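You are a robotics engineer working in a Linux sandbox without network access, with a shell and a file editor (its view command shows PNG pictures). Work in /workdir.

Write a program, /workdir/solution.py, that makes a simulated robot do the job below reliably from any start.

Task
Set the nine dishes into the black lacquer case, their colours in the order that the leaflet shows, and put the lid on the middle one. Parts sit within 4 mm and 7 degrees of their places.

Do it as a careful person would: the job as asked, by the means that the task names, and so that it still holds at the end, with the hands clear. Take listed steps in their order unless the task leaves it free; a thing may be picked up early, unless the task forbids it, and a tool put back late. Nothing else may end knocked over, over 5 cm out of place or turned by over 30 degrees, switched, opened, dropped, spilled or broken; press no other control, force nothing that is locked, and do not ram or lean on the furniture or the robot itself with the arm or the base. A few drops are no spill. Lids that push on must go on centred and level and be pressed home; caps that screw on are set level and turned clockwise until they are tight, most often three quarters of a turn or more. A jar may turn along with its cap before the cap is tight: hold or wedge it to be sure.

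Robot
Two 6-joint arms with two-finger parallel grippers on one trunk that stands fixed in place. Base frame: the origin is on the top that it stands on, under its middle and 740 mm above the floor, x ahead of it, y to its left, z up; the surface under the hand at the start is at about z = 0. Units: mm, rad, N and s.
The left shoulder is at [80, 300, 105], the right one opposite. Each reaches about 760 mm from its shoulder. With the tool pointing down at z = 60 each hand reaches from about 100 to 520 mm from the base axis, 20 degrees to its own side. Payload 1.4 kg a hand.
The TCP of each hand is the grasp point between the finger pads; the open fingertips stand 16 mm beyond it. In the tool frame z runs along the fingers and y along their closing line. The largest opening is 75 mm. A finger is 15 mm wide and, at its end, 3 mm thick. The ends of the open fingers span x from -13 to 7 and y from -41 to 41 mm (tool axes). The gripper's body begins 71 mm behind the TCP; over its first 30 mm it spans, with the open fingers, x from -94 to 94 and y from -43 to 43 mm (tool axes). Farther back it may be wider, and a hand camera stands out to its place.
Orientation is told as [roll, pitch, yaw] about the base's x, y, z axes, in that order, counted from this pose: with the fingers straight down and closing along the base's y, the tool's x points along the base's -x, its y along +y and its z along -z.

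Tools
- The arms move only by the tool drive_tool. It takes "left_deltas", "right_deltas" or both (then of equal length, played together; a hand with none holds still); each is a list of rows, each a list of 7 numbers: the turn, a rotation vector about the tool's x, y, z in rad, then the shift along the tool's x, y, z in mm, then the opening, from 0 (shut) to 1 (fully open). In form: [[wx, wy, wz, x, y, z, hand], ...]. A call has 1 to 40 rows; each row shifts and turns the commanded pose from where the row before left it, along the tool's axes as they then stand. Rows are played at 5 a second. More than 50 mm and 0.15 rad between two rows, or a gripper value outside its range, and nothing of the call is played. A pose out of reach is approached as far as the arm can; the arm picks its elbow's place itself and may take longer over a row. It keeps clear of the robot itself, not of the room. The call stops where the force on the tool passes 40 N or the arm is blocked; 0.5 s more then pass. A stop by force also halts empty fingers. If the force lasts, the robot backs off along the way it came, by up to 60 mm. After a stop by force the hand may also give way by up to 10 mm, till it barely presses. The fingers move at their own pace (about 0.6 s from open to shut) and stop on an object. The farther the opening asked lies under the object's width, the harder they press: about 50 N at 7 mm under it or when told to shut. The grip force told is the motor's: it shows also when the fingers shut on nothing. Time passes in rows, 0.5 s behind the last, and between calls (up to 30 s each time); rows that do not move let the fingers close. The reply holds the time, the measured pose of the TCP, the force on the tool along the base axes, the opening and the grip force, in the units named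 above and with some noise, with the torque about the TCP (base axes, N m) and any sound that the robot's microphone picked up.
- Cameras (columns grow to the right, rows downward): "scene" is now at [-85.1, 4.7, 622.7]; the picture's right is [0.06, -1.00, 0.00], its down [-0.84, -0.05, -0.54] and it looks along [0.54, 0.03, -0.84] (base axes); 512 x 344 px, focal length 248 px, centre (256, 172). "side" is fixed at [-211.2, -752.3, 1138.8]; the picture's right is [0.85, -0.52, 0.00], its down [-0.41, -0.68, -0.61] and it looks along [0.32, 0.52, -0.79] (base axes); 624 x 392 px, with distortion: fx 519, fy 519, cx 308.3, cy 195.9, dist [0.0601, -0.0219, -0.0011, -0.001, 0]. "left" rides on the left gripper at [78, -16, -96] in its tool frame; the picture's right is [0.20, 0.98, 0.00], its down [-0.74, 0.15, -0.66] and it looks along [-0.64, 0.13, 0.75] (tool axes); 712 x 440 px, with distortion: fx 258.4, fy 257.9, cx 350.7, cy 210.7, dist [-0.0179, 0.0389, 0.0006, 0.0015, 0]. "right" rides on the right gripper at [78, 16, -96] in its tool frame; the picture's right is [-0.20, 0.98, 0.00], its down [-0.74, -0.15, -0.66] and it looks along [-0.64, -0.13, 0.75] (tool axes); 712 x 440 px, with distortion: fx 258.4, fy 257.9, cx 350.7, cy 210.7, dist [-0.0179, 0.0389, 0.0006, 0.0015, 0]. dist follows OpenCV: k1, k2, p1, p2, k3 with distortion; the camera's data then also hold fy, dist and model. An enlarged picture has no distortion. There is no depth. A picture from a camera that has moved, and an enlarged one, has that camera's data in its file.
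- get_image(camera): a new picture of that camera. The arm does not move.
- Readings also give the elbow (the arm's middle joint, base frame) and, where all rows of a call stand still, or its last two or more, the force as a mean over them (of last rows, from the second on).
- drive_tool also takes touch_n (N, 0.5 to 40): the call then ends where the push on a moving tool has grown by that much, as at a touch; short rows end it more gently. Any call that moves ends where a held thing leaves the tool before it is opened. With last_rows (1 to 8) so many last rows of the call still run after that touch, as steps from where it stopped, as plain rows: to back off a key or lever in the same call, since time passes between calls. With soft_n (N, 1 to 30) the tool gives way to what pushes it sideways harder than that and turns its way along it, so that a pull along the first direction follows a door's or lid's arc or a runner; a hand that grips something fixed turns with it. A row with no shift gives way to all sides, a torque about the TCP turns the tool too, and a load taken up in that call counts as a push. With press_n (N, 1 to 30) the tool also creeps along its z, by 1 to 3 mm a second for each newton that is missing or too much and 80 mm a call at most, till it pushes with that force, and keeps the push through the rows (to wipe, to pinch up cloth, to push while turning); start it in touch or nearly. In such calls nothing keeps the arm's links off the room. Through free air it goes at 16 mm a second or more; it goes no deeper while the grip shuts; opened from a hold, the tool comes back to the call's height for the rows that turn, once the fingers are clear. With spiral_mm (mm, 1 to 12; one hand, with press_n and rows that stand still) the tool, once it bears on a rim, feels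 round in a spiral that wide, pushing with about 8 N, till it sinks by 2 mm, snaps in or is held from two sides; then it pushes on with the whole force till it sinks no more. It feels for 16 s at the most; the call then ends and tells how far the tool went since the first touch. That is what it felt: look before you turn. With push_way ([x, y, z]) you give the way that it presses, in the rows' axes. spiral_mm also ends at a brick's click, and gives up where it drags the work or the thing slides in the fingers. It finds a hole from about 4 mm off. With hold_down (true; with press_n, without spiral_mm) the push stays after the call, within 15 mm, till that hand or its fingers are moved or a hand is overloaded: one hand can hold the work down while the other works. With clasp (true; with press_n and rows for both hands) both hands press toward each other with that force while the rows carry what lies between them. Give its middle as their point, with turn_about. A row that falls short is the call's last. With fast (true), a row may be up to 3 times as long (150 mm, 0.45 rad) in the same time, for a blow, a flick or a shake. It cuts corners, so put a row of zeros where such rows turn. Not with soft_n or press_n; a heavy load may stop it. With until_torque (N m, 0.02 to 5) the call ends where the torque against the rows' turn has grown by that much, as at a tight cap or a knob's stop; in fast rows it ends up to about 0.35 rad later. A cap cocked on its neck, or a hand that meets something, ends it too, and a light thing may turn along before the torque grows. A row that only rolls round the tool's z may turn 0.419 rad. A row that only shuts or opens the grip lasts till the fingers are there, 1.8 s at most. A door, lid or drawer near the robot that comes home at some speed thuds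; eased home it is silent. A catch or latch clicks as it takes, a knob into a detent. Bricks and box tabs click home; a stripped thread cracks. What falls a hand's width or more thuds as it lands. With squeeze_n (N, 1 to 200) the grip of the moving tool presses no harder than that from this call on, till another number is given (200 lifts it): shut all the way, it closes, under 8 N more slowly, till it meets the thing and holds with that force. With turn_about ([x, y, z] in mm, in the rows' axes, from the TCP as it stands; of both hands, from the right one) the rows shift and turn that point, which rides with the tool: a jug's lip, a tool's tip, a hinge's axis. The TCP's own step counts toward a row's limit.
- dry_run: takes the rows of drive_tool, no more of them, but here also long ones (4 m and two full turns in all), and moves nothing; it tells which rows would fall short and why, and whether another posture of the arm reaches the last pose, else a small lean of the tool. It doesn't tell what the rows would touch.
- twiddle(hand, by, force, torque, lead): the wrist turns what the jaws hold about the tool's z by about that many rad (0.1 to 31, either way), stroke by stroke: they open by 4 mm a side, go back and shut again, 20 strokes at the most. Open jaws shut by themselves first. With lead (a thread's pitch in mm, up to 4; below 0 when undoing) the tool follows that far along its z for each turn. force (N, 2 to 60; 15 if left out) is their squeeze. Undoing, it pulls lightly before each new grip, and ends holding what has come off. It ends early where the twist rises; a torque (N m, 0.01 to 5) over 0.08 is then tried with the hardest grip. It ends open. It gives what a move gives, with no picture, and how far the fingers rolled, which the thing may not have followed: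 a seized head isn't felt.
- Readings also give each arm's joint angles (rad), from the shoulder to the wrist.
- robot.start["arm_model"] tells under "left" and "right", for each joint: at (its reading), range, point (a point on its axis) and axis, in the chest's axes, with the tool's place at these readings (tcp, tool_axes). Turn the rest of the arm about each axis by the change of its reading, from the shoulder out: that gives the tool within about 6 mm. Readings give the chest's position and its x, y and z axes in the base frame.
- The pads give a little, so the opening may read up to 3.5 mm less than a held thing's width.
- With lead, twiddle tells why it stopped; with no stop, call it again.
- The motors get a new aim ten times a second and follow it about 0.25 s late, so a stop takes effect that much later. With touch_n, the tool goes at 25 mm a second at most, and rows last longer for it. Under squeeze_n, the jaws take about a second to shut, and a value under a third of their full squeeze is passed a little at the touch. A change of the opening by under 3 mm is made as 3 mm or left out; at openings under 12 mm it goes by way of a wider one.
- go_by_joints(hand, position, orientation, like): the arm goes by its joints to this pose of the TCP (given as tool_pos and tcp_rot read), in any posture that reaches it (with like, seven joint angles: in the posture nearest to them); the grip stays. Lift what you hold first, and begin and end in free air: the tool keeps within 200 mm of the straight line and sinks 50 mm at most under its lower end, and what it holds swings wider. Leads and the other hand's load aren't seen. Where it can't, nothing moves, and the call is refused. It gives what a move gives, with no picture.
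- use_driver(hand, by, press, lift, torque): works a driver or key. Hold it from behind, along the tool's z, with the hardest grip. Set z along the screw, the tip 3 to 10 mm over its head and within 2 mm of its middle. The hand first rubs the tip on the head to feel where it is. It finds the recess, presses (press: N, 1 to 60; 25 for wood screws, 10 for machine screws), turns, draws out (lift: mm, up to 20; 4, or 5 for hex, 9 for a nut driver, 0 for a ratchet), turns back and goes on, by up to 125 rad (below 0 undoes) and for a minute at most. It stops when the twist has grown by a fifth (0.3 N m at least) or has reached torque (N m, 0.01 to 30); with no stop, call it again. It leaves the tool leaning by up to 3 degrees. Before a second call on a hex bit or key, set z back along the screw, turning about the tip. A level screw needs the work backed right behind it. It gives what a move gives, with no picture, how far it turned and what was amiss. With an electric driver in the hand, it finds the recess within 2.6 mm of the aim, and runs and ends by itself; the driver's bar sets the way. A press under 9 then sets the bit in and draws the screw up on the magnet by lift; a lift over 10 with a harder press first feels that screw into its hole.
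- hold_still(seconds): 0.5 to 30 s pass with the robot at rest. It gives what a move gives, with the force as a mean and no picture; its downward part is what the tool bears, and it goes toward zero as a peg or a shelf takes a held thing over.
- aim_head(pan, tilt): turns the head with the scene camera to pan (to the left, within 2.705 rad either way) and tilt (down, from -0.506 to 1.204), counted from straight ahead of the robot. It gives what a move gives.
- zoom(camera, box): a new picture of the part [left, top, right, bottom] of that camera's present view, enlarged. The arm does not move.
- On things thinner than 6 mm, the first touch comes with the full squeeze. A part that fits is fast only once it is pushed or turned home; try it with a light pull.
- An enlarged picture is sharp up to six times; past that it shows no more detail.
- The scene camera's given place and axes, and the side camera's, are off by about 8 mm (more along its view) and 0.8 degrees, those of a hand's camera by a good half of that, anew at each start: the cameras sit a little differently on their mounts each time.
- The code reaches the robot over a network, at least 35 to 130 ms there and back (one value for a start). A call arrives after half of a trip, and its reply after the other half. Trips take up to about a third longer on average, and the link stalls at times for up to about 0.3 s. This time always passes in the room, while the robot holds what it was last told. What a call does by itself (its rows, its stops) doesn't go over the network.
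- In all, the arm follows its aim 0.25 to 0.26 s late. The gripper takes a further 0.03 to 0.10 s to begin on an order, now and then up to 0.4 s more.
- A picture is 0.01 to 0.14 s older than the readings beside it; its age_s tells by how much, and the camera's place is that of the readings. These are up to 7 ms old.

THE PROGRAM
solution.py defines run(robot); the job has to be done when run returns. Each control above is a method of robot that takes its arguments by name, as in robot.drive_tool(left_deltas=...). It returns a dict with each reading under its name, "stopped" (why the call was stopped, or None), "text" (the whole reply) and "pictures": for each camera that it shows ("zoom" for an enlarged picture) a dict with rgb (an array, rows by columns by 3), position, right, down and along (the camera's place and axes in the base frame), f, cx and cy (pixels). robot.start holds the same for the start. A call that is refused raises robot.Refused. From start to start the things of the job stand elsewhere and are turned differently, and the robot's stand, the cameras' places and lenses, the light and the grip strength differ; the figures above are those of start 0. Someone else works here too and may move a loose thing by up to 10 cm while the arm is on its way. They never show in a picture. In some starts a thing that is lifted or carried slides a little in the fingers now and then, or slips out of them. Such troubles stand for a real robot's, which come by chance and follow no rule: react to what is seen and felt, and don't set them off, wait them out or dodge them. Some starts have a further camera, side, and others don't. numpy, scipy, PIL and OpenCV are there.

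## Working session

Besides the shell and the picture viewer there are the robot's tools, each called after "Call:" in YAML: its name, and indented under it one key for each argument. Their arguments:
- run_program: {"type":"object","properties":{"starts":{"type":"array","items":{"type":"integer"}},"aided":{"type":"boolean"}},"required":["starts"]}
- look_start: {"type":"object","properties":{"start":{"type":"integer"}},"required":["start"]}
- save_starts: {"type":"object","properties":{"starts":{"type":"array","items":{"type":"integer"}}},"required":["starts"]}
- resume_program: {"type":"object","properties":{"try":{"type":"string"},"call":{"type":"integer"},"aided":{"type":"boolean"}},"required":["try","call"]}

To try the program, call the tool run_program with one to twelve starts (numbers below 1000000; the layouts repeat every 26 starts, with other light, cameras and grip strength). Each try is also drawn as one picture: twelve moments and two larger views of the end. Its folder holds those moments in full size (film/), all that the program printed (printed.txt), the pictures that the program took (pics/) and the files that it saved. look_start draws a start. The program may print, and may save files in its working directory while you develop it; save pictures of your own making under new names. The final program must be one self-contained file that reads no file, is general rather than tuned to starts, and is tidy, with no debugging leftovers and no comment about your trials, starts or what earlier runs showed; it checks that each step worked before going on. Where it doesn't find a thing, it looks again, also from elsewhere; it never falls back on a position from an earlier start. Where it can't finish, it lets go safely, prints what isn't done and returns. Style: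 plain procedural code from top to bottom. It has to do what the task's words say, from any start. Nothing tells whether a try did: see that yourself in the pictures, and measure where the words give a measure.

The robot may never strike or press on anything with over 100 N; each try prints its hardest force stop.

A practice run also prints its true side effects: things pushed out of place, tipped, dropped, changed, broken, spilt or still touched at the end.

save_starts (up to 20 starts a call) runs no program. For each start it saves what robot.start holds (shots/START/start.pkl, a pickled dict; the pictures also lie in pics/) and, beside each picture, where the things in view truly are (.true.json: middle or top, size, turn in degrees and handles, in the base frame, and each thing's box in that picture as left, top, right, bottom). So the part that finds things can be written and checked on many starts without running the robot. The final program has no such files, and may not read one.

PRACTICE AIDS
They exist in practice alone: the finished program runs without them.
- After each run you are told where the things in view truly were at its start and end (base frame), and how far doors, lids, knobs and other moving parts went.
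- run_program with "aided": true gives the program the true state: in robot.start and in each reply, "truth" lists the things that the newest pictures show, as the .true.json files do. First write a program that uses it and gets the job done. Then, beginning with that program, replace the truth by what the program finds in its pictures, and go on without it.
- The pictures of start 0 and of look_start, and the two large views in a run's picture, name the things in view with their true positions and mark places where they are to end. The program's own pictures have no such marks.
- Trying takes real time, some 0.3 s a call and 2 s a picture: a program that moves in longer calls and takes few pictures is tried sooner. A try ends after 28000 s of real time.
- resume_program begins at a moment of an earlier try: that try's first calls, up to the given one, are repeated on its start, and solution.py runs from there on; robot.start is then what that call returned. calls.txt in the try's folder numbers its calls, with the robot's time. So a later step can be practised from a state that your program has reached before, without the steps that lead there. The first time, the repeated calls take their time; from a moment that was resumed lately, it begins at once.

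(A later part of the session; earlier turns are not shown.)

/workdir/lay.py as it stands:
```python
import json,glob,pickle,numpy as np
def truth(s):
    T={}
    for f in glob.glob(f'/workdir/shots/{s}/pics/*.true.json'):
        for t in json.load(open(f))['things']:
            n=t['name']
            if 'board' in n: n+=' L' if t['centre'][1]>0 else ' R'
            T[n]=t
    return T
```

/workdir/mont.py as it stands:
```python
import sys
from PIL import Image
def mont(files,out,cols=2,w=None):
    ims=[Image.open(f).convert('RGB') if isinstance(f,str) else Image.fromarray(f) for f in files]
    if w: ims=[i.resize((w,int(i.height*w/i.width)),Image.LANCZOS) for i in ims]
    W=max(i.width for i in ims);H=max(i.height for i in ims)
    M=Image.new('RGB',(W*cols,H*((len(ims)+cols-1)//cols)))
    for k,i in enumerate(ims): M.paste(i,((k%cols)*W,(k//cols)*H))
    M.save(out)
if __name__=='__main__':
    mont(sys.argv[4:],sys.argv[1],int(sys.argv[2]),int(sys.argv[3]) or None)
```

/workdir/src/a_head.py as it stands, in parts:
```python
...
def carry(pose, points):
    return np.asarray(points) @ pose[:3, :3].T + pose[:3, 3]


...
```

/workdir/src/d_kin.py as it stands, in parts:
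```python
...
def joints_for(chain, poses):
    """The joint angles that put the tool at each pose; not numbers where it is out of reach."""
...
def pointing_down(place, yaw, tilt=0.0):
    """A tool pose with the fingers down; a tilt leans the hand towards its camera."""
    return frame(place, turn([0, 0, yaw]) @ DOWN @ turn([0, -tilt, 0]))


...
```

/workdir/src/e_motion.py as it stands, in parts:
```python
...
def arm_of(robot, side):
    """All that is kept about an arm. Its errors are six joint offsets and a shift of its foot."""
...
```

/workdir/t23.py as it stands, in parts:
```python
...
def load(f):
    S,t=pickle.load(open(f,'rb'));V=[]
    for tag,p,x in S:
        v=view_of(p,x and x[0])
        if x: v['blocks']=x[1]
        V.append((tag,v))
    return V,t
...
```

```bash
cd /workdir && cat src/c_vision.py src/f_search.py
```

```text
# ---------------------------------------------------------------- fitting shapes to pictures

RIM_TONE = np.array([139.0, 82.0, 64.0])
EDGE_NOISE = 0.45


def view_of(picture, pose=None):
    """A picture made ready for fitting; pose is where its camera is believed to be."""
    if pose is None:
        axes = np.c_[picture["right"], picture["down"], picture["along"]]
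        pose = frame(picture["position"], Rotation.from_matrix(axes).as_matrix())
    rgb = picture["rgb"].astype(np.float32)
    gain = np.clip(170 / np.percentile(rgb[::4, ::4, 0], 90), 0.8, 1.8)
    return {"pose": pose, "tone": 16 * np.sqrt(gain * rgb + 2), "rgb": rgb,
            "focal": np.array([picture["f"], picture.get("fy", picture["f"])]),
            "centre": np.array([picture["cx"], picture["cy"]]) - 0.5,
            "dist": picture.get("dist", np.zeros(5)), "blocks": []}


def project(view, points):
    """The pixels of points of the base frame; those behind the camera land far outside."""
    local = carry(inverse(view["pose"]), points)
    x, y = np.moveaxis(np.clip(local[..., :2] / np.maximum(local[..., 2:], 1), -3, 3), -1, 0)
    k1, k2, p1, p2, k3 = view["dist"]
    r = x * x + y * y
    grow = 1 + r * (k1 + r * (k2 + r * k3))
    flat = np.stack([x * grow + 2 * p1 * x * y + p2 * (r + 2 * x * x),
                     y * grow + 2 * p2 * x * y + p1 * (r + 2 * y * y)], -1)
    return view["centre"] + view["focal"] * flat


def point_under(view, pixel, height):
    """Where the ray of a pixel meets the level plane at that height."""
    ray = view["pose"][:3, :3] @ np.r_[(np.asarray(pixel) - view["centre"]) / view["focal"], 1]
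    return view["pose"][:3, 3] + ray * (height - view["pose"][2, 3]) / ray[2]


def in_picture(view, pixels, border=2):
    rows, columns = view["rgb"].shape[:2]
    return np.all((pixels > border) & (pixels < [columns - 1 - border, rows - 1 - border]), -1)


def sample(image, pixels):
    grid = pixels.reshape(len(pixels), -1, 2).astype(np.float32)
    found = cv2.remap(image, grid, None, cv2.INTER_LINEAR, borderMode=cv2.BORDER_REPLICATE)
    return found.reshape(pixels.shape[:-1] + image.shape[2:])


def hidden(eye, points, blocks):
    """Which points lie behind or within one of the convex blocks, each given by its planes."""
    covered = np.zeros(len(points), bool)
    for planes in blocks:
        at_eye = planes[:, :3] @ eye + planes[:, 3]
        rate = (points - eye) @ planes[:, :3].T
        crossing = -at_eye / np.where(np.abs(rate) < 1e-9, 1e-9, rate)
        enters = np.where(rate < 0, crossing, 0).max(1)
        leaves = np.where(rate >= 0, crossing, 1).min(1)
        covered |= enters < leaves
    return covered


def visible_edges(view, shape, pose):
    """The pieces of a shape's edges that the camera can see."""
    edges, eye = shape["edges"], view["pose"][:3, 3]
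    blocks = view["blocks"] + blocks_at(shape, pose)
    seen = np.ones(len(edges["a"]), bool)
    for end in "ab":
        points = carry(pose, edges[end])
        seen &= in_picture(view, project(view, points)) & ~hidden(eye, points, blocks)
    towards = unit(carry(inverse(pose), eye) - edges["a"])
    seen &= (towards * edges["face"]).sum(1) > 0.2
    seen &= np.abs((towards * unit(edges["b"] - edges["a"])).sum(1)) < 0.95
    return {key: value[seen] for key, value in edges.items()}


def likeness(tone):
    """How much a tone looks like red lacquer that faces up, from 0 to 1."""
    r, g, b = np.moveaxis(tone - RIM_TONE, -1, 0)
    light = (r + g + b) / 3
    return np.exp(-0.5 * ((light / np.where(light < 0, 19, 32)) ** 2
                          + ((r - g + 0.6 * np.maximum(light, 0)) / 16) ** 2 + ((g - b) / 12) ** 2))


def edge_profiles(view, edges, pose, reach, spacing):
    """How well the picture answers each piece of edge at offsets across it, up to reach pixels."""
    middle = (edges["a"] + edges["b"]) / 2
    a, b, m, aside = (project(view, carry(pose, points))
                      for points in (edges["a"], edges["b"], middle, middle + edges["across"]))
    normal = unit(b - a)[:, ::-1] * [1, -1]
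    scale = ((aside - m) * normal).sum(1)
    normal *= np.where(scale < 0, -1, 1)[:, None]
    half = np.abs(scale) * edges["width"] / 2
    half = np.where(half > 0, np.maximum(half, 1.0), 0)
    count = int((reach + half.max() + 4) / spacing)
    offsets = np.arange(-count, count + 1) * spacing
    line = m[:, None] + (b - a)[:, None] * np.linspace(-0.5, 0.5, 9)[:, None]
    tone = sample(view["tone"], line[:, None] + (normal[:, None] * offsets[:, None])[:, :, None]).mean(2)
    slope = gaussian_filter1d(tone, 0.7 / spacing, axis=1, order=1) / spacing
    steep = np.linalg.norm(slope, axis=2)
    sharp = steep / (steep + 7)
    like = likeness(tone)

    def shifted(values, by):
        index = np.clip(np.arange(len(offsets)) + np.round(by / spacing)[:, None], 0, len(offsets) - 1)
        return np.take_along_axis(values, index.astype(int), 1)

    core = np.maximum(half - 1.3, 0)
    within = sum(shifted(like, core * share) for share in (-1, -0.5, 0, 0.5, 1)) / 5
    rough = sum(shifted(sharp, np.maximum(half - 2.2, 0) * share) for share in (-1, 0, 1)) / 3
    outer, inner = (shifted(sharp, side * half) * (1 - 0.5 * shifted(like, side * (half + 1.8))) for side in (-1, 1))
    band = (0.15 + 0.85 * within) * (outer + inner + 2 * np.sqrt(outer * inner)) / 4
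    band *= np.where(half[:, None] > 2.2, 1 - 0.6 * rough, 0.9) * 1.5
    rise = slope.sum(2) / (np.sqrt(3) * steep + 1e-6) * edges["light"][:, None]
    step = sharp * np.where(edges["light"][:, None] == 0, 1, np.clip(0.5 + rise, 0.15, 1))
    answer = np.where(half[:, None] > 0, band, step)
    answer *= in_picture(view, m[:, None] + normal[:, None] * offsets[:, None], 0)
    centre = carry(pose, middle)
    motion = np.concatenate([np.broadcast_to(np.eye(3), (len(m), 3, 3)), np.cross(np.eye(3), middle[:, None])], 1)
    moved = project(view, centre[:, None] + 1e-3 * motion @ pose[:3, :3].T)
    jacobian = ((moved - m[:, None]) * normal[:, None]).sum(2) / 1e-3
    return {"offsets": offsets, "answer": answer, "steep": steep, "half": half, "jacobian": jacobian}


def search_step(view, shape, pose, prior, spread, share):
    """The best step from pose that many starts find; they are drawn from a share of the spread."""
    edges = visible_edges(view, shape, pose)
    if len(edges["a"]) < 6:
        return np.zeros(6)
    probe = edge_profiles(view, edges, pose, 1, 1.0)["jacobian"] * spread
    reach = float(np.clip(2.5 * share * np.median(np.linalg.norm(probe, axis=1)), 4, 60))
    spacing = 0.5 if reach < 14 else 1.0
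    found = edge_profiles(view, edges, pose, reach, spacing)
    offsets, jacobian = found["offsets"], found["jacobian"] * spread
    answer = (found["answer"] ** 2 * edges["weight"][:, None]).astype(np.float32)
    home = step_between(pose, prior) / spread
    pieces = np.arange(len(answer))

    def look_up(table, steps):
        index = np.round((steps @ jacobian.T - offsets[0]) / spacing).astype(int)
        return table[pieces, np.clip(index, 0, len(offsets) - 1)]

    def worth(table, steps):
        return look_up(table, steps).sum(1) - 0.06 * ((steps - home) ** 2).sum(1)

    steps = np.random.default_rng(0).normal(size=(4000, 6)) * share
    steps[0] = 0
    widths = [width for width in (6.0, 3.5, 2.0, 1.2) if width < reach / 2.5]
    kept = np.zeros((0, 6))
    for width in widths:
        span = int(2.5 * width / spacing)
        near = np.lib.stride_tricks.sliding_window_view(np.pad(answer, ((0, 0), (span, span))), 2 * span + 1, 1)
        near = near * np.exp(-0.5 * (np.arange(-span, span + 1) * spacing / width) ** 2).astype(np.float32)
        pull, target = near.max(2), offsets + (near.argmax(2) - span) * spacing
        kept = np.r_[kept, steps[np.argsort(-worth(pull, steps))[:40]]]
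        for _ in range(3):
            weight = look_up(pull, kept) / width ** 2
            normal = (weight[:, None] * jacobian.T) @ jacobian + 0.12 * np.eye(6)
            right = (weight * look_up(target, kept)) @ jacobian + 0.12 * home
            kept = np.linalg.solve(normal, right[..., None])[..., 0]
    return kept[np.argmax(worth(pull, kept))] * spread


def edge_misses(view, edges, pose, window):
    """For each edge near its expected place: the jacobian, how far off it lies and how clear it is."""
    found = edge_profiles(view, edges, pose, window + 1, 0.25)
    offsets, steep, half = found["offsets"], found["steep"], found["half"]
    peak = (steep >= np.roll(steep, 1, 1)) & (steep > np.roll(steep, -1, 1))
    fit = np.where(np.abs(offsets) <= window, found["answer"], 0).max(1)
    pieces = np.arange(len(half))
    misses, weights = [], []
    for side in (-1, 1):
        away = offsets - side * half[:, None]
        merit = np.sqrt(steep) * peak * np.exp(-0.5 * (away / window) ** 2) * (np.abs(away) < 1.5 * window)
        best = np.clip(merit.argmax(1), 1, len(offsets) - 2)
        before, top, after = (steep[pieces, best + shift] for shift in (-1, 0, 1))
        misses.append(away[pieces, best] + 0.25 * np.clip((before - after) / (2 * (before + after) - 4 * top - 1e-6), -1, 1))
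        weights.append((merit.max(1) > 0) * (top / (top + 6)) ** 2 * np.clip(fit / 0.35, 0, 1) * edges["weight"]
                       * np.where(half > 0, 1, 0.5))
    return np.tile(found["jacobian"], (2, 1)), np.concatenate(misses), np.concatenate(weights), fit


def spread_of(shift, lean, yaw=None, rise=None):
    """How far a pose may be off along and about its own axes."""
    return np.array([shift, shift, rise or shift, lean, lean, yaw or lean], float)


def locate(view, shape, prior, spread):
    """Fit a shape to a picture, from a prior pose that may be off by about the spread.

    Gives the pose, the share of the edges in view that the picture bears out, and the pose's covariance.
    """
    pose = prior
    for share in (1.0, 0.4, 0.15):
        pose = nudged(pose, search_step(view, shape, pose, prior, spread, share))
    for window in (1.8, 1.3, 1.0):
        edges = visible_edges(view, shape, pose)
        if len(edges["a"]) < 6:
            return prior, 0.0, np.diag(spread ** 2)
        jacobian, misses, weights, fit = edge_misses(view, edges, pose, window)
        step, home = np.zeros(6), step_between(pose, prior)
        for _ in range(6):
            weight = weights / (1 + ((misses - jacobian @ step) / (0.4 * window)) ** 2) / EDGE_NOISE ** 2
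            normal = (jacobian.T * weight) @ jacobian + np.diag(spread ** -2.0)
            step = np.linalg.solve(normal, jacobian.T @ (weight * misses) + home / spread ** 2)
        pose = nudged(pose, step)
    quality = (np.clip(fit / 0.5, 0, 1) * edges["weight"]).sum() / (edges["weight"].sum() + 2)
    return pose, quality, np.linalg.inv(normal)


# ---------------------------------------------------------------- finding things anywhere in a picture

PLAN_STEP, PLAN_REACH = 1.25, 300.0
FOOD_HEIGHT = 22.0


def plan_of(view, centre, height):
    """The picture as seen from straight above on a level plane: slopes along x and y, and lacquer nearby."""
    steps = np.arange(-PLAN_REACH, PLAN_REACH, PLAN_STEP)
    points = np.stack(np.meshgrid(centre[0] + steps, centre[1] + steps, [height], indexing="ij"), -1)[:, :, 0]
    pixels = project(view, points)
    tone = sample(view["tone"], pixels)
    smooth = cv2.GaussianBlur(tone, (0, 0), 0.7) * np.where(in_picture(view, pixels), 1, np.nan).astype(np.float32)[..., None]
    return *np.nan_to_num(np.gradient(smooth, axis=(0, 1))), maximum_filter(likeness(tone), 3)


def edge_map(plan, direction, band, light):
    """Where the plan shows an edge that faces in this direction, on a grid of half its fineness."""
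    along_x, along_y, lacquer = plan
    across = along_x * np.float32(np.cos(direction)) + along_y * np.float32(np.sin(direction))
    lengthwise = along_y * np.float32(np.cos(direction)) - along_x * np.float32(np.sin(direction))
    steep = light * across.sum(2) if light else np.abs(across).sum(2)
    steep = np.maximum(steep - 1.5 * np.abs(lengthwise).sum(2), 0)
    answer = steep / (steep + 14) * (lacquer if band else 1)
    return cv2.blur(cv2.dilate(answer.astype(np.float32), np.ones((4, 4))), (3, 3))[::2, ::2]


def likely_poses(view, shape, centre, period, count):
    """The upright poses round a centre, at its height, in which a shape's level edges fit best."""
    edges = shape["edges"]
    middles = (edges["a"] + edges["b"]) / 2
    level = np.flatnonzero((edges["face"][:, 2] > 0.9) & (edges["weight"] > 0.5))
    plans = {height: plan_of(view, centre, centre[2] + height) for height in np.unique(middles[level, 2].round())}
    yaws, size, margin = np.arange(0, period - 0.01, EIGHTH / 6), round(PLAN_REACH / PLAN_STEP), 50
    maps, scores = {}, np.zeros((len(yaws), size, size), np.float32)
    for score, yaw in zip(scores, yaws):
        shifts = margin + np.round(carry(upright([0, 0, 0], yaw), middles) / (2 * PLAN_STEP)).astype(int)
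        for piece in level:
            across, light = edges["across"][piece], edges["light"][piece]
            sector = round((np.arctan2(across[1], across[0]) + yaw) / (EIGHTH / 3)) % (24 if light else 12)
            key = (middles[piece, 2].round(), sector, edges["width"][piece] > 0, light)
            if key not in maps:
                maps[key] = np.pad(edge_map(plans[key[0]], sector * EIGHTH / 3, *key[2:]), margin)
            score += maps[key][shifts[piece, 0]:, shifts[piece, 1]:][:size, :size] / len(level)
    peaks = np.argwhere((scores == maximum_filter(scores, (min(7, len(yaws)), 13, 13), mode="wrap")) & (scores > 0.15))
    peaks = peaks[np.argsort(-scores[tuple(peaks.T)])[:count]]
    return [upright(centre + np.r_[2 * PLAN_STEP * peak[1:] - PLAN_REACH, 0], yaws[peak[0]]) for peak in peaks]


def slid_to(view, pose, height):
    """The pose, slid along the line of sight to a height; a far thing's size tells its distance poorly."""
    ray = pose[:3, 3] - view["pose"][:3, 3]
    return frame(ray * (height - pose[2, 3]) / ray[2]) @ pose


def tint_of(rgb):
    """A colour as redness, yellowness and lightness."""
    r, g, b = np.log(np.asarray(rgb) + 12)
    return np.array([r - g, 0.7 * (g - b), (0.4 * r + 0.5 * g + 0.1 * b) / 2])


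def food_tint(view, kind, pose):
    """The colour of what shows inside a dish, or of the lid's top."""
    inside = {"ring": inset(DISH_OUTLINE, 7), "bowl": octagon(28), "lid": octagon(38)}[kind]
    grid = np.stack(np.meshgrid(*[np.arange(-40, 41, 2.0)] * 2, [0]), -1).reshape(-1, 3)
    rim = SHAPES[kind]["hull"][:, 2].max()
    food = grid + UP * min(rim, FOOD_HEIGHT)
    eye = carry(inverse(pose), view["pose"][:3, 3])
    opening = food + (eye - food) * (rim - food[0, 2]) / (eye[2] - food[0, 2])
    shows = ~hidden(view["pose"][:3, 3], carry(pose, food), view["blocks"]) & in_picture(view, project(view, carry(pose, food)))
    for a, _, out in sides_of(at_height(inside, 0)):
        shows &= ((food - a) @ out < 0) & ((opening - a) @ out < 2)
    if shows.sum() < 12:
        return None
    return tint_of(np.median(sample(view["rgb"], project(view, carry(pose, food[shows])))[:, None].reshape(-1, 3), 0))


def page_at(x, y, yaw):
    return upright([x, y, 6], yaw - np.pi / 2) @ frame(axes=turn([PAGE_SLOPE, 0, 0]))


def find_page(view):
    """The pose of the leaflet's page, a pale rectangle that leans back; None if it does not show."""
    edges = SHAPES["page"]["edges"]
    points = (edges["a"] + edges["b"])[:, None] / 2 + edges["across"][:, None] * [[9], [-9]]
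    places = np.stack(np.meshgrid(np.arange(300, 700, 10.0), np.arange(-400, 401, 10.0), [0]), -1).reshape(-1, 1, 1, 3)
    guesses = []
    for yaw in np.arange(-0.5, 0.51, 0.05):
        pale = sample(view["tone"][..., 2], project(view, carry(page_at(0, 0, yaw), points) + places))
        contrast = np.clip(pale[..., 0] - pale[..., 1], -20, 30).mean(1)
        guesses.append((contrast.max(), *places[contrast.argmax(), 0, 0, :2], yaw))
    pose, quality, _ = locate(view, SHAPES["page"], page_at(*max(guesses)[1:]), spread_of(7, 0.02))
    return pose if quality > 0.7 else None


def figure_on(view, page):
    """The middle and the half width of the last large figure on the page, which shows the case from above."""
    across, along = np.meshgrid(np.arange(-200, 200.0), np.arange(4, 92.0))
    pale = sample(view["tone"][..., 2], project(view, carry(page, np.stack([across, along, 0 * across], -1))))
    ink = cv2.morphologyEx(np.uint8(pale < 0.85 * np.percentile(pale, 70)), cv2.MORPH_CLOSE, np.ones((3, 3)))
    outlines = cv2.findContours(ink, cv2.RETR_LIST, cv2.CHAIN_APPROX_SIMPLE)[0]
    solid = np.zeros_like(ink)
    for outline in outlines:
        if cv2.contourArea(outline) < 500:
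            cv2.fillPoly(solid, [outline], 1)
    solid = cv2.morphologyEx(solid | ink, cv2.MORPH_OPEN, cv2.getStructuringElement(cv2.MORPH_ELLIPSE, (21, 21)))
    _, _, stats, middles = cv2.connectedComponentsWithStats(solid)
    figures = [(x - 200, y + 4, np.sqrt(area / 3.31)) for (x, y), area in zip(middles[1:], stats[1:, 4]) if 2000 < area < 8000]
    return max(figures, default=None)


def figure_tints(view, page, figure):
    """The colours of the figure's eight fields, from the near one round to the right."""
    patch = np.stack(np.meshgrid(np.linspace(-16, 16, 21), np.linspace(-17, 15, 21), [0]), -1).reshape(-1, 3)
    fields = np.array([carry(place_of(index), patch) * [1, 1, 0] for index in range(8)]) * figure[2] / CASE_RADIUS
    colours = sample(view["rgb"], project(view, carry(page, fields + [*figure[:2], 0])))
    return np.array([tint_of(colour) for colour in np.percentile(colours, 75, axis=1)])
```

```bash
cd /workdir && cat exp8.py; cut -c1-600 runs/017_start125/printed.txt | head -30; cat devlog2.py; cat mk.sh an.sh; python3 -c "
import pickle
d=pickle.load(open('runs/017_start125/dry.pkl','rb'))
print(len(d))
for e in d[:6]: print(str(e)[:600])
"
```

```text
def rows_to(arm,poses):
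    rows=[];last=arm['sent']
    for p in poses:
        s=step_between(last,p);rows.append([*s[3:].tolist(),*s[:3].tolist(),1.0]);last=p
    return rows
def run(robot):
    arm=arm_of(robot,'left');T=robot.drive_tool
    class W:
        start=robot.start;Refused=robot.Refused
        def drive_tool(s,**k):
            r=robot.drive_tool(**k);s.last=r;return r
        def __getattr__(s,n): return getattr(robot,n)
    w=W();arm['robot']=w
    swing(arm,pointing_down([141,180,130],-.9,0));print(w.last['text'][:300],w.last['stopped'],'\n',list(w.last))
    r=robot.dry_run(left_deltas=rows_to(arm,[pointing_down([141,180,z],-.9,0) for z in (110,90,70,50,35)]));print({k:v for k,v in r.items() if k!='pictures'})
    r=robot.dry_run(left_deltas=rows_to(arm,[pointing_down([341,180,z],-.9,0) for z in (110,35)]));print({k:v for k,v in r.items() if k!='pictures'})
    glide(arm,pointing_down([141,180,40],-.9,0));print(w.last['text'],w.last['stopped'])
    print(read_pose(w.last,'left')[:3,3],arm['sent'][:3,3])
    r=robot.drive_tool(left_deltas=[[0,0,0,0,0,0,1]]*3);print(r['left_tool_pos'],r['text'][:200])
    arm['sent']=read_pose(r,'left');arm['aim']=arm['joints']
    glide(arm,pointing_down([241,180,120],-.9,0));print(tool_of(arm)[:3,3])
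    glide(arm,pointing_down([261,180,100],-.9,0));print(tool_of(arm)[:3,3])
    import pickle,time;R=[]
    for rad in (110,130,150,170,190,220):
        for roll in (-1.8,-1.2,-.6,0,.6,1.2,1.8):
            for tilt in (0,.3):
                b=-.5;pl=lambda z:pointing_down([60+rad*np.cos(b),300+rad*np.sin(b),z],b+roll,tilt)
                r=robot.dry_run(left_deltas=rows_to(arm,[pointing_down([60+260*np.cos(b),300+260*np.sin(b),110],b+roll,tilt),pl(110),pl(75),pl(40)]));R.append((rad,roll,tilt,r['text']))
    pickle.dump(R,open('dry.pkl','wb'))
clock: 6.6
left_tool_pos: [141.9, 181.1, 130.5]
left_tcp_rot: [0.005, -0.005, -0.899]
left_contact_force: [0.8, -0.7, 1.0]
left_wrist_torque: [-0.05, 0.02, -0.04]
left_opening: 75.0
left_grasp_force: 0.1
left_joint angles: [0.955, -0.328, 0.0, 2.075, 1.389, 1.576, 0.058]
left_elbow: [22.9, 353.1, 35 None 
 ['stopped', 'text', 'clock', 'left_tool_pos', 'left_tcp_rot', 'left_contact_force', 'left_wrist_torque', 'left_opening', 'left_grasp_force', 'left_joint angles', 'left_elbow', 'right_tool_pos', 'right_tcp_rot', 'right_contact_force', 'right_wrist_torque', 'right_opening', 'right_grasp_force', 'right_joint angles', 'right_elbow', "left joints allow a turn about the tool's z of", 'chest position', 'chest axes', 'head pan, tilt', 'truth', 'pictures']
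{'stopped': None, 'text': "left hand would fall short: row 5 (row 5: the arm would meet the robot's body; short by 16.0 mm and 0.0 rad; no clear posture reaches the last pose from here; it does with the tool turned by [0.035, 0.262, 0.0] rad about the base axes)", 'left hand would fall short': "row 5 (row 5: the arm would meet the robot's body; short by 16.0 mm and 0.0 rad; no clear posture reaches the last pose from here; it does with the tool turned by [0.035, 0.262, 0.0] rad about the base axes)", 'truth': [{'name': 'lacquer case', 'centre': [364.0, 67.0, 9.0], 'size': [215.0, 215.0, 18.0],
{'stopped': None, 'text': 'every row is in reach', 'every row is in reach': '', 'truth': [{'name': 'lacquer case', 'centre': [364.0, 67.0, 9.0], 'size': [215.0, 215.0, 18.0], 'yaw': -84.0, 'tilt': 0, 'foot_top_z': [0.0, 18.0]}, {'name': 'carrot dish', 'centre': [209.0, -191.0, 23.0], 'size': [82.0, 58.0, 36.0], 'yaw': 39.0, 'tilt': 11, 'foot_top_z': [-4.0, 50.0]}, {'name': 'cucumber dish', 'centre': [268.0, 255.0, 26.0], 'size': [82.0, 58.0, 36.0], 'yaw': -82.0, 'tilt': 0, 'foot_top_z': [8.0, 44.0]}, {'name': 'egg yolk dish', 'centre': [224.0, 474.0, 26.0], 'size': [82.0, 58.0, 36.0], 'yaw': -
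clock: 10.5
left_tool_pos: [140.1, 180.2, 51.2]
left_tcp_rot: [0.002, 0.007, -0.895]
left_contact_force: [-1.2, -0.3, 1.9]
left_wrist_torque: [0.01, -0.02, 0.01]
left_opening: 75.0
left_grasp_force: 0.0
left_joint angles: [0.962, -0.283, 0.0, 2.363, 1.068, 1.573, 0.066]
left_elbow: [29.0, 344.2, 359.1]
left hand out of reach, approached as far as the arm can: row 15 (row 15: the arm would meet the robot's body; short by 5.0 mm and 0.0 rad)
right_tool_pos: [394.6, -294.9, 127.5]
right_tcp_rot: [0.007, 0.033, -0.005]
right_contact_force: [-0.1, 0.5, -0.1]
right_wrist_torque: [0.0, 0.04, -0.02]
right_opening: 75.0
right_grasp_force: 0.1
right_joint angles: [0.009, 0.452, 0.0, 1.265, 1.457, 1.564, 0.014]
right_elbow: [194.9, -299.0, 343.0]

import pickle,time
LOG=[];NOTES=[];MOVES=[];STATE={'truth':None,'clock':0,'w':None};OUT=[]
NAMES=['carrot dish','cucumber dish','egg yolk dish','beef dish','egg white dish','pepper dish','mushroom dish','radish dish','wheat wrap dish','inlaid lid']
def tp(t): return upright([*t['centre'][:2],t['centre'][2]-t['size'][2]/2],np.radians(t['yaw']))
def say(*a): OUT.append(f"{STATE['clock']:.0f} L{len(LOG)} "+' '.join(str(np.round(np.asarray(x,float),2).tolist()) if isinstance(x,(np.ndarray,float,np.floating)) else str(x) for x in a))
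def TT(): return {x['name']:x for x in STATE['truth'] or []}
def true_rel(i):
    t=TT();name=NAMES[i]
    if name not in t or 'lacquer case' not in t: return ''
    s=step_between(tp(t['lacquer case'])@place_of(i),tp(t[name]))
    return f"T {s[:3].round(1).tolist()} tilt {t[name]['tilt']} yaw {np.degrees(wrapped(s[5],EIGHTH)):.0f}"
_locate=locate
def locate(view,shape,prior,spread):
    r=_locate(view,shape,prior,spread)
    LOG.append(dict(pic=view.get('pic'),pose=view['pose'],blocks=view['blocks'],shape=next((k for k,s in SHAPES.items() if s is shape),shape),prior=prior,spread=spread,r=r,note=len(NOTES),truth=STATE['truth']))
    return r
_view_of=view_of
def view_of(picture,pose=None): return _view_of(picture,pose)|{'pic':picture}
_follow=follow
def follow(arm,path,free=True):
    q0=arm['joints'];r=_follow(arm,path,free)
    MOVES.append(dict(side=arm['side'],q0=q0,path=path,q=arm['joints'],aim=arm['aim'],free=free,ok=r,held=bool(arm['held']),lead=arm['lead'].copy(),note=len(NOTES),opening=arm['opening']))
    if not r: say('STOPPED',arm['side'],tool_of(arm)[:3,3])
    return r
def wrap(name,f):
    g=globals()[name]
    def h(*a,**k):
        r=g(*a,**k);f(r,*a,**k);return r
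    globals()[name]=h
def terr(p):
    t=TT().get(NAMES[p['index']]);return '' if t is None else (p['pose']-tp(t))[:3,3].round().tolist()
wrap('glide',lambda r,arm,*a,**k: r or say('  glide FAILED'))
wrap('swing',lambda r,arm,*a,**k: r or say('  swing FAILED'))
wrap('hand_view',lambda r,arm:0)
wrap('calibrate_camera',lambda r,arm:say('calib',arm['side'],LOG[-1]['r'][1]))
wrap('find_all_parts',lambda r,w:say('all',r and np.array([t['quality'] for v in r.values() for t in v])))
wrap('get_ready',lambda r,w:say('ready',r,[terr(p) for p in w['parts']]))
wrap('find_case',lambda r,w:say('case',r is not None,w['case'][:3,3],np.degrees(yaw_of(w['case'])),LOG[-1]['r'][1]))
wrap('find_part',lambda r,w,p:say('find',NAMES[p['index']],r,p['pose'][:3,3],terr(p)))
wrap('best_move',lambda r,w,p,*a:say(' move',r and (r['arm']['side'],r['index'],round(float(r['merit']),2))))
wrap('looks_like',lambda r,w,p,t,m: m>.2 and say('  tint',r,np.linalg.norm(t-p['tint'])))
wrap('take',lambda r,w,a,p,pose,g:say(' take',r if r else 'FAILED',a['opening'],*((step_between(g,a['grip'])*[1,1,1,57,57,57],) if r else ())))
def _held(r,a,v):
    if not r: say('  held LOST',a['opening'],LOG[-2]['r'][1],LOG[-1]['r'][1])
    elif LOG[-1]['r'][1]>LOG[-2]['r'][1]+.15: say('  SLID',step_between(LOG[-1]['prior'],LOG[-1]['r'][0])*[1,1,1,57,57,57],LOG[-2]['r'][1],LOG[-1]['r'][1])
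wrap('look_at_held',_held)
def _look(r,w,a,c,s):
    if r is None: say('  look FAILED');return
    p=a['held'];now=inverse(r)@tool_of(a)@inverse(a['grip']);pl=min(twins(p['kind'],place_for(w,p)),key=lambda t:np.abs(t-now)[:3,:3].sum())
    say('   at',(step_between(pl,now)*[1,1,1,57,57,57]).round(1),round(corner_miss(p['kind'],now,pl),1),'q',LOG[-3]['r'][1],LOG[-2]['r'][1],true_rel(p['index']))
wrap('look_into_case',_look)
_set_in=set_in
def set_in(w,a,place):
    p=a['held'];r=_set_in(w,a,place)
    say(' left',NAMES[p['index']],'FAILED' if r is None else (step_between(place,r)*[1,1,1,57,57,57]).round(1),true_rel(p['index']));return r
wrap('sits_well',lambda r,pose,place,l: r or say('  NOT WELL',step_between(place,pose)*[1,1,1,57,57,57],l))
wrap('lower_onto',lambda r,a,pose:say(' lowered',pose[:3,3],tool_of(a)[:3,3]))
wrap('free_spots',lambda r,w,p:say(' spots',len(r)))
wrap('put_aside',lambda r,w,m:say(' PUT ASIDE'))
_cs=check_seats
def check_seats(w,v):
    STATE['w']=w;b=[p['seat'] is not None for p in w['parts']];_cs(w,v)
    for p,x in zip(w['parts'],b):
        if x and p['seat'] is None: say('SEAT DROPPED',NAMES[p['index']],true_rel(p['index']))
class Spy:
    def __init__(s,r): s.r=r;s.start=r.start;s.Refused=r.Refused;STATE['truth']=r.start.get('truth')
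    def __getattr__(s,n):
        def f(**k):
            x=getattr(s.r,n)(**k);STATE['clock']=x.get('clock',STATE['clock'])
            if x.get('pictures') and 'truth' in x: STATE['truth']=list((TT()|{t['name']:t for t in x['truth']}).values())
            if x.get('stopped'): say('STOP',n,x['stopped'])
            if 'ound' in x['text'] or 'heard' in x['text']: say('SOUND',[l for l in x['text'].split('\n') if 'ound' in l or 'heard' in l])
            return x
        return f
_run=run
def run(robot):
    robot=Spy(robot)
    try:
        _run(robot);robot.get_image(camera='scene')
        for i in range(10): say('END',NAMES[i],true_rel(i))
    finally:
        open('log.txt','w').write('\n'.join(OUT)+'\n');pickle.dump(dict(log=LOG,notes=NOTES,moves=MOVES),open('log.pkl','wb'))
#!/bin/bash
cd /workdir; cat src/[a-j]_*.py "$@" > solution.py; python3 -c "import ast;ast.parse(open('solution.py').read())"
#!/bin/bash
for d in runs/$1*; do echo "== $d"; grep -E "FAILED|STOP |LOST|SLID|NOT WELL|DROPPED|ASIDE|False|SOUND|all |lowered" $d/log.txt | cut -c1-130; grep END $d/log.txt | sed -E 's/.*T \[(.*)\] tilt ([0-9]*) yaw (.*)/(\1|\2|\3)/; s/ //g' | tr '\n' ' '; echo; done
84
(110, -1.8, 0, "left hand would fall short: row 2, 3, 4 (row 2: the arm would meet the robot's body; short by 6.0 mm and 0.0 rad; no clear posture reaches the last pose from here; it does with the tool turned by [0.349, 0.384, 0.0] rad about the base axes)")
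(110, -1.8, 0.3, 'left hand would fall short: row 2, 3, 4 (row 2: joint 4 at its end (1 is at the shoulder); short by 9.0 mm and 0.0 rad; no clear posture reaches the last pose from here; it does with the tool turned by [0.332, 0.367, -0.157] rad about the base axes)')
(110, -1.2, 0, "left hand would fall short: row 3, 4 (row 3: the arm would meet the robot's body; short by 33.0 mm and 0.0 rad; no clear posture reaches the last pose from here; it does with the tool turned by [0.07, 0.524, 0.0] rad about the base axes)")
(110, -1.2, 0.3, "left hand would fall short: row 2, 3, 4 (row 2: the arm would meet the robot's body; short by 3.0 mm and 0.0 rad; no clear posture reaches the last pose from here; it does with the tool turned by [0.07, 0.489, -0.157] rad about the base axes)")
(110, -0.6, 0, "left hand would fall short: row 3, 4 (row 3: the arm would meet the robot's body; short by 10.0 mm and 0.0 rad; no clear posture reaches the last pose from here; it does with the tool turned by [-0.122, 0.227, 0.0] rad about the base axes)")
(110, -0.6, 0.3, "left hand would fall short: row 3, 4 (row 3: the arm would meet the robot's body; short by 26.0 mm and 0.0 rad; no clear posture reaches the last pose from here; it does with the tool turned by [-0.227, 0.454, -0.157] rad about the base axes)")
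```

```bash
cd /workdir && python3 -c "
import pickle,re
d=pickle.load(open('runs/017_start125/dry.pkl','rb'))
for rad,roll,tilt,t in d:
    m=re.search(r'row ([\d, ]+) \(row \d+: ([^;]*); short by ([\d.]+)',t)
    print(rad,roll,tilt,'OK' if not m else (m.group(1),m.group(2)[:30],m.group(3)))
"; sed -n 30,50p runs/017_start125/printed.txt | cut -c1-300
```

```text
110 -1.8 0 ('2, 3, 4', "the arm would meet the robot's", '6.0')
110 -1.8 0.3 ('2, 3, 4', 'joint 4 at its end (1 is at th', '9.0')
110 -1.2 0 ('3, 4', "the arm would meet the robot's", '33.0')
110 -1.2 0.3 ('2, 3, 4', "the arm would meet the robot's", '3.0')
110 -0.6 0 ('3, 4', "the arm would meet the robot's", '10.0')
110 -0.6 0.3 ('3, 4', "the arm would meet the robot's", '26.0')
110 0 0 ('3, 4', "the arm would meet the robot's", '29.0')
110 0 0.3 ('2, 3, 4', "the arm would meet the robot's", '33.0')
110 0.6 0 OK
110 0.6 0.3 ('4', "the arm would meet the robot's", '13.0')
110 1.2 0 ('3, 4', "the arm would meet the robot's", '32.0')
110 1.2 0.3 ('2, 3, 4', "the arm would meet the robot's", '3.0')
110 1.8 0 ('2, 3, 4', "the arm would meet the robot's", '6.0')
110 1.8 0.3 ('2, 3, 4', 'joint 4 at its end (1 is at th', '6.0')
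130 -1.8 0 ('4', "the arm would meet the robot's", '28.0')
130 -1.8 0.3 ('4', "the arm would meet the robot's", '18.0')
130 -1.2 0 OK
130 -1.2 0.3 ('3, 4', "the arm would meet the robot's", '4.0')
130 -0.6 0 ('4', "the arm would meet the robot's", '28.0')
130 -0.6 0.3 ('3, 4', "the arm would meet the robot's", '10.0')
130 0 0 ('3, 4', "the arm would meet the robot's", '7.0')
130 0 0.3 ('2, 3, 4', "the arm would meet the robot's", '13.0')
130 0.6 0 OK
130 0.6 0.3 OK
130 1.2 0 OK
130 1.2 0.3 ('4', "the arm would meet the robot's", '33.0')
130 1.8 0 ('4', "the arm would meet the robot's", '27.0')
130 1.8 0.3 ('4', "the arm would meet the robot's", '16.0')
150 -1.8 0 OK
150 -1.8 0.3 OK
150 -1.2 0 OK
150 -1.2 0.3 OK
150 -0.6 0 OK
150 -0.6 0.3 ('4', "the arm would meet the robot's", '16.0')
150 0 0 ('4', "the arm would meet the robot's", '20.0')
150 0 0.3 ('3, 4', "the arm would meet the robot's", '30.0')
150 0.6 0 OK
150 0.6 0.3 OK
150 1.2 0 OK
150 1.2 0.3 OK
150 1.8 0 OK
150 1.8 0.3 OK
170 -1.8 0 OK
170 -1.8 0.3 OK
170 -1.2 0 OK
170 -1.2 0.3 OK
170 -0.6 0 OK
170 -0.6 0.3 OK
170 0 0 OK
170 0 0.3 ('3, 4', "the arm would meet the robot's", '16.0')
170 0.6 0 OK
170 0.6 0.3 OK
170 1.2 0 OK
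170 1.2 0.3 OK
170 1.8 0 OK
170 1.8 0.3 OK
190 -1.8 0 OK
190 -1.8 0.3 OK
190 -1.2 0 OK
190 -1.2 0.3 OK
190 -0.6 0 OK
190 -0.6 0.3 OK
190 0 0 OK
190 0 0.3 ('4', "the arm would meet the robot's", '17.0')
190 0.6 0 OK
190 0.6 0.3 OK
190 1.2 0 OK
190 1.2 0.3 OK
190 1.8 0 OK
190 1.8 0.3 OK
220 -1.8 0 OK
220 -1.8 0.3 OK
220 -1.2 0 OK
220 -1.2 0.3 OK
220 -0.6 0 OK
220 -0.6 0.3 OK
220 0 0 OK
220 0 0.3 OK
220 0.6 0 OK
220 0.6 0.3 OK
220 1.2 0 OK
220 1.2 0.3 OK
220 1.8 0 OK
220 1.8 0.3 OK
right_elbow: [194.9, -299.0, 343.0]
left joints allow a turn about the tool's z of: [0.0, -1.745]
chest position: [0.0, 0.1, 105.0]
chest axes: [[1.0, 0.0, 0.0], [0.0, 1.0, 0.0], [0.0, 0.0, 1.0]]
head pan, tilt: [0.082, 0.976] None
[140.1 180.2  51.2] [137.63082099 179.49717221  35.81712765]
[140.1, 180.2, 51.0] clock: 11.8
left_tool_pos: [140.1, 180.2, 51.0]
left_tcp_rot: [0.002, 0.007, -0.895]
left_contact_force: [0.4, -1.0, 0.1]
left_mean force: [-0.45, 0.08, 0.99]
left_wrist_torque: [0.06, 0.02, 0.03]
lef
[239.79973441 179.80019736 113.69909357]
[259.09982041 180.60012156  93.49966953]
```

```bash
cd /workdir && cat t34.py; cat dev.py; ls shots | head -40 | tr '\n' ' '; python3 - <<'E'
import pickle
s=pickle.load(open('shots/0/start.pkl','rb'))
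print(s['arm_model']['left'])
E
```

```text
import os;os.environ['OMP_NUM_THREADS']='1';os.environ['OPENBLAS_NUM_THREADS']='1'
from dev import *
import dev
from lay import truth
from multiprocessing import Pool
NAMES=['carrot dish','cucumber dish','egg yolk dish','beef dish','egg white dish','pepper dish','mushroom dish','radish dish','wheat wrap dish','inlaid lid']
class R: pass
def one(s):
    T=truth(s);r=R();r.start=pickle.load(open(f'shots/{s}/start.pkl','rb'))
    arms=[arm_of(r,x) for x in('left','right')]
    lf=true_pose(T['nine dishes leaflet']) if 'nine dishes leaflet' in T else upright([540,50,0],0)
    tent=planes_of(carry(lf,np.array([[x,y,z] for x in(-210,210) for y,z in((-96,0),(96,0),(54,265))])))
    for a,o in zip(arms,arms[::-1]):
        a['obstacles']=[tent]+[planes_of(prism(f,0,400)) for f in (octagon(45)+[30,0],octagon(55)+o['chain']['points'][0,:2])]
    case=true_pose(T['lacquer case']);out=[]
    parts=[dict(kind=kind_of(n),pose=true_pose(T[n]),failed=[],seat=None) for n in NAMES]
    world=dict(arms=arms,case=case,parts=parts,leaflet=tent);w=view_of(r.start['pictures']['scene']);dev.scene_view=lambda world:w
    for i,part in enumerate(parts):
        k=part['kind'];goals=twins(k,case@place_of(i));t0=time.time()
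        m=best_move(world,part,twins(k,part['pose']),goals);tag=''
        if m is None:
            sp=free_spots(world,part);m=relay_move(world,part,goals,sp);tag=f'R({len(sp)},{time.time()-t0:.0f}s,{m and m["goal"][:2,3].tolist()})'
        part['seat']=place_of(i)
        if m is None: out.append('NONE'+tag);continue
        a=m['arm'];P=aside(a,1.9,350,.3)
        A=raised(m['start']@m['grip'],60);B=raised(m['goal']@m['grip'],66 if i<9 else 30);cl=[];lw=[]
        for p,q in((P,A),(A,B),(B,P)):
            best=max(((min(clearance(a,x).min(),20),leeway(a['chain'],readings_for(a,x)).min(),b) for b in (0,-30,30,-70,70) for x in [way_across(a,p,q,np.linspace(0,1,17),b)]),key=lambda z:min(z[0],500*(z[1]+.04))-abs(z[2])/30)
            if best[0]<15 or best[1]<0 or best[2]: tag+=f"[{best[0]:.0f},{best[1]:.2f},{best[2]}]"
        out.append(f"{a['side'][0]}{m['index']//2}"+(f"<{m['merit']:.2f}>" if m['merit']<.1 else '')+tag)
    return f"{s} "+' '.join(out)
for x in Pool(2).imap(one,range(26)): print(x)
import glob,pickle,time,sys
for f in ('a_head','b_shapes','c_vision','d_kin','e_motion','f_search','g_plan','h_handling','i_survey','j_main'): exec(compile(open(f'/workdir/src/{f}.py').read(),f,'exec'))
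from mont import mont
def drawfit(view,shape,pose,im=None,k=2,col=(0,255,255)):
    if im is None: im=cv2.resize(np.uint8(255*(view['rgb']/255)**.75),None,fx=k,fy=k,interpolation=cv2.INTER_CUBIC)
    e=visible_edges(view,shape,pose)
    for a,b,c,w in zip(e['a'],e['b'],e['across'],e['width']):
        for s in ((-.5,.5) if w else (0,)):
            u=(project(view,carry(pose,np.array([a,a+(b-a)*.6])+s*w*c))+.5)*k-.5
            cv2.polylines(im,[np.int32(u*16)],False,col,1,cv2.LINE_AA,4)
    return im
def crop(view,shape,pose,im,k=2,size=400):
    u=(project(view,carry(pose,shape['hull']))+.5)*k;c=(u.max(0)+u.min(0))/2;r=(u.max(0)-u.min(0)).max()*.62
    return cv2.warpAffine(im,np.array([[size/2/r,0,size/2-c[0]*size/2/r],[0,size/2/r,size/2-c[1]*size/2/r]]),(size,size),flags=cv2.INTER_CUBIC)
def kind_of(n): return 'case' if 'case' in n else 'lid' if 'lid' in n else 'bowl' if 'wrap' in n else None if ('board' in n or 'leaf' in n or 'grill' in n) else 'ring'
def true_pose(t): return upright([*t['centre'][:2],t['centre'][2]-t['size'][2]/2],np.radians(t['yaw']))
0 1 10 11 12 13 14 15 16 17 18 19 2 20 21 22 23 24 25 26 27 28 29 3 30 31 4 5 6 7 8 9 {'at': [0.00977, 0.43686, 0.00017, 1.32628, 1.38056, 1.56085, 0.01187], 'range': [[-2.58309, 3.01942], [-1.53589, 2.05949], [0.0, 0.0], [0.03491, 3.05433], [-1.53589, 1.53589], [0.03491, 3.10669], [-2.05949, 2.05949]], 'point': [[60.0, 300.0, -40.9], [80.0, 299.8, 0.0], [80.0, 299.8, 0.0], [191.7, 298.7, 239.2], [443.6, 296.2, 251.3], [483.0, 295.9, 177.2], [443.4, 295.9, 142.0]], 'axis': [[0.0, 0.0, -1.0], [0.0097, 1.0, 0.0], [0.0, 0.0, 0.0], [0.0097, 1.0, 0.0], [0.0097, 1.0, 0.0], [1.0, -0.0097, -0.0022], [0.0023, 0.0099, 0.9999]], 'slides': [False, False, False, False, False, False, False], 'tcp': [399.1, 294.5, 11.1], 'tool_axes':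 [[-1.0, -0.0022, 0.0024], [-0.0022, 0.9999, -0.0099], [-0.0023, -0.0099, -0.9999]]}
```

```bash
cd /workdir && cat > t38.py <<'E'
from dev import *
import re
class R: pass
r=R();r.start=pickle.load(open('shots/21/start.pkl','rb'));arm=arm_of(r,'left')
d=pickle.load(open('runs/017_start125/dry.pkl','rb'))
rows=[]
for rad,roll,tilt,t in d:
    m=re.search(r'row ([\d, ]+) \(row (\d+): ([^;]*); short by ([\d.]+)',t)
    b=-.5;pl=lambda z:pointing_down([60+rad*np.cos(b),300+rad*np.sin(b),z],b+roll,tilt)
    zs={2:110,3:75,4:40}
    if m is None: z=40;ok=True
    elif int(m.group(2))==2 or 'joint' in m.group(3): continue
    else: z=zs[int(m.group(2))]+float(m.group(4));ok=False
    T=pl(z);q=joints_for(arm['chain'],T)
    ends=carry(T,[[x,0,-85] for x in (-94,94)])
    a,bb=ends[:,:2]-[60,300];u=np.clip(-a@(bb-a)/((bb-a)@(bb-a)),0,1);dist=np.linalg.norm(a+u*(bb-a))
    cam=carry(T,[78,-16,-96]);back=carry(T,[0,0,-150])
    rows.append((ok,rad,roll,tilt,z,round(dist),ends[0].round(),np.linalg.norm(ends[0,:2]-[60,300]).round(),np.linalg.norm(cam[:2]-[60,300]).round(),q.round(2)))
for x in sorted(rows,key=lambda x:x[5])[:52]: print(*x)
E
python3 t38.py
```

```text
False 110 0 0 104.0 16 [239. 202. 189.] 204.0 36.0 [ 0.5  -0.46  2.26  1.34  1.57 -0.  ]
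False 150 0 0.3 105.0 35 [248. 197. 214.] 215.0 50.0 [ 0.5  -0.6   2.31  1.13  1.57 -0.  ]
False 130 0 0 82.0 36 [257. 193. 167.] 224.0 54.0 [ 0.5  -0.38  2.3   1.22  1.57 -0.  ]
False 170 0 0.3 91.0 55 [266. 187. 200.] 235.0 69.0 [ 0.5  -0.52  2.33  1.03  1.57 -0.  ]
False 150 0 0 60.0 56 [274. 183. 145.] 244.0 74.0 [ 0.5  -0.27  2.32  1.1   1.57 -0.  ]
False 110 -0.6 0 85.0 62 [199. 163. 170.] 195.0 48.0 [ 0.67 -0.49  2.35  1.28  1.57 -0.43]
False 110 -0.6 0.3 101.0 62 [186. 190. 210.] 167.0 48.0 [ 0.46 -0.76  2.38  1.28  1.39 -0.62]
True 110 0.6 0 40 62 [250. 257. 125.] 195.0 79.0 [ 0.33 -0.46  2.51  1.08  1.57  0.43]
False 110 0.6 0.3 53.0 62 [221. 254. 162.] 167.0 79.0 [ 0.54 -0.78  2.58  1.1   1.75  0.62]
False 130 -0.6 0.3 85.0 73 [203. 180. 194.] 187.0 58.0 [ 0.47 -0.68  2.42  1.16  1.4  -0.61]
True 130 0.6 0.3 40 73 [238. 244. 149.] 187.0 90.0 [ 0.53 -0.67  2.59  0.98  1.75  0.61]
False 130 -0.6 0 68.0 75 [217. 154. 153.] 214.0 64.0 [ 0.65 -0.39  2.36  1.17  1.57 -0.45]
True 130 0.6 0 40 75 [268. 247. 125.] 214.0 94.0 [ 0.35 -0.36  2.46  1.04  1.57  0.45]
False 190 0 0.3 57.0 75 [284. 178. 166.] 255.0 89.0 [ 0.5  -0.42  2.41  0.84  1.57 -0.  ]
True 170 0 0 40 76 [292. 173. 125.] 264.0 93.0 [ 0.5  -0.17  2.32  0.99  1.57 -0.  ]
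False 150 -0.6 0.3 56.0 85 [221. 170. 165.] 207.0 72.0 [ 0.47 -0.58  2.49  0.98  1.4  -0.61]
True 150 0.6 0.3 40 85 [256. 235. 149.] 207.0 103.0 [ 0.53 -0.57  2.55  0.91  1.75  0.61]
True 150 -0.6 0 40 90 [234. 144. 125.] 234.0 83.0 [ 0.63 -0.28  2.4   1.01  1.57 -0.47]
True 150 0.6 0 40 90 [285. 237. 125.] 234.0 111.0 [ 0.37 -0.28  2.4   1.01  1.57  0.47]
True 190 0 0 40 96 [309. 164. 125.] 284.0 113.0 [ 0.5  -0.09  2.25  0.98  1.57  0.  ]
True 170 -0.6 0.3 40 99 [239. 161. 149.] 226.0 88.0 [ 0.48 -0.47  2.51  0.86  1.4  -0.6 ]
True 170 0.6 0.3 40 99 [274. 225. 149.] 226.0 118.0 [ 0.52 -0.47  2.51  0.86  1.74  0.6 ]
False 110 -1.2 0 108.0 103 [144. 154. 193.] 169.0 95.0 [ 0.81 -0.56  2.29  1.41  1.57 -0.89]
False 110 1.2 0 107.0 103 [228. 308. 192.] 169.0 125.0 [ 0.18 -0.56  2.29  1.4   1.57  0.88]
True 220 0 0.3 40 105 [310. 164. 149.] 285.0 118.0 [ 0.5  -0.27  2.39  0.72  1.57 -0.  ]
True 170 -0.6 0 40 107 [252. 135. 125.] 253.0 101.0 [ 0.62 -0.19  2.34  0.99  1.57 -0.48]
True 170 0.6 0 40 107 [303. 228. 125.] 253.0 128.0 [ 0.38 -0.19  2.34  0.99  1.57  0.48]
True 190 -0.6 0.3 40 115 [256. 151. 149.] 246.0 106.0 [ 0.48 -0.38  2.46  0.82  1.4  -0.6 ]
True 190 0.6 0.3 40 115 [291. 215. 149.] 246.0 135.0 [ 0.52 -0.38  2.46  0.82  1.74  0.6 ]
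True 130 -1.2 0 40 121 [162. 144. 125.] 186.0 110.0 [ 0.77 -0.44  2.51  1.08  1.57 -0.93]
False 130 -1.2 0.3 79.0 121 [166. 174. 188.] 165.0 119.0 [ 0.45 -0.61  2.41  1.25  1.29 -1.24]
True 130 1.2 0 40 121 [246. 298. 125.] 186.0 141.0 [ 0.23 -0.44  2.51  1.08  1.57  0.93]
False 130 1.2 0.3 73.0 121 [224. 279. 182.] 165.0 148.0 [ 0.55 -0.61  2.43  1.22  1.86  1.24]
True 190 -0.6 0 40 124 [269. 125. 125.] 273.0 121.0 [ 0.61 -0.11  2.27  0.98  1.57 -0.49]
True 190 0.6 0 40 124 [320. 218. 125.] 273.0 146.0 [ 0.39 -0.11  2.27  0.98  1.57  0.49]
True 220 0 0 40 126 [336. 149. 125.] 314.0 143.0 [0.5  0.03 2.14 0.97 1.57 0.  ]
False 130 -1.8 0 68.0 127 [111. 168. 153.] 142.0 154.0 [ 0.84 -0.58  2.46  1.26  1.57 -1.46]
False 130 -1.8 0.3 58.0 127 [131. 189. 167.] 131.0 173.0 [ 0.45 -0.53  2.45  1.3   1.28 -1.87]
False 130 1.8 0 67.0 127 [199. 328. 152.] 142.0 179.0 [ 0.16 -0.58  2.46  1.26  1.57  1.46]
False 130 1.8 0.3 56.0 127 [191. 300. 165.] 131.0 195.0 [ 0.55 -0.52  2.46  1.29  1.86  1.86]
True 150 -1.2 0 40 140 [180. 135. 125.] 204.0 126.0 [ 0.74 -0.35  2.45  1.04  1.57 -0.96]
True 150 -1.2 0.3 40 140 [183. 164. 149.] 184.0 133.0 [ 0.45 -0.5   2.52  1.03  1.29 -1.23]
True 150 1.2 0 40 140 [264. 289. 125.] 204.0 158.0 [ 0.26 -0.35  2.45  1.04  1.57  0.96]
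True 150 1.2 0.3 40 140 [241. 270. 149.] 184.0 163.0 [ 0.54 -0.5   2.52  1.03  1.85  1.23]
True 220 -0.6 0.3 40 141 [282. 137. 149.] 276.0 134.0 [ 0.48 -0.25  2.37  0.77  1.4  -0.6 ]
True 220 0.6 0.3 40 141 [317. 201. 149.] 276.0 161.0 [ 0.52 -0.24  2.37  0.77  1.74  0.6 ]
True 150 -1.8 0 40 146 [129. 158. 125.] 158.0 172.0 [ 0.8  -0.47  2.52  1.09  1.57 -1.5 ]
True 150 -1.8 0.3 40 146 [149. 180. 149.] 149.0 189.0 [ 0.45 -0.42  2.47  1.17  1.28 -1.86]
True 150 1.8 0 40 146 [217. 319. 125.] 158.0 197.0 [ 0.2  -0.47  2.52  1.09  1.57  1.5 ]
True 150 1.8 0.3 40 146 [209. 290. 149.] 149.0 212.0 [ 0.55 -0.42  2.47  1.17  1.86  1.86]
True 220 -0.6 0 40 152 [296. 111. 125.] 302.0 150.0 [ 0.6   0.    2.17  0.97  1.57 -0.5 ]
True 220 0.6 0 40 152 [347. 204. 125.] 302.0 174.0 [0.4  0.01 2.17 0.97 1.57 0.5 ]
```

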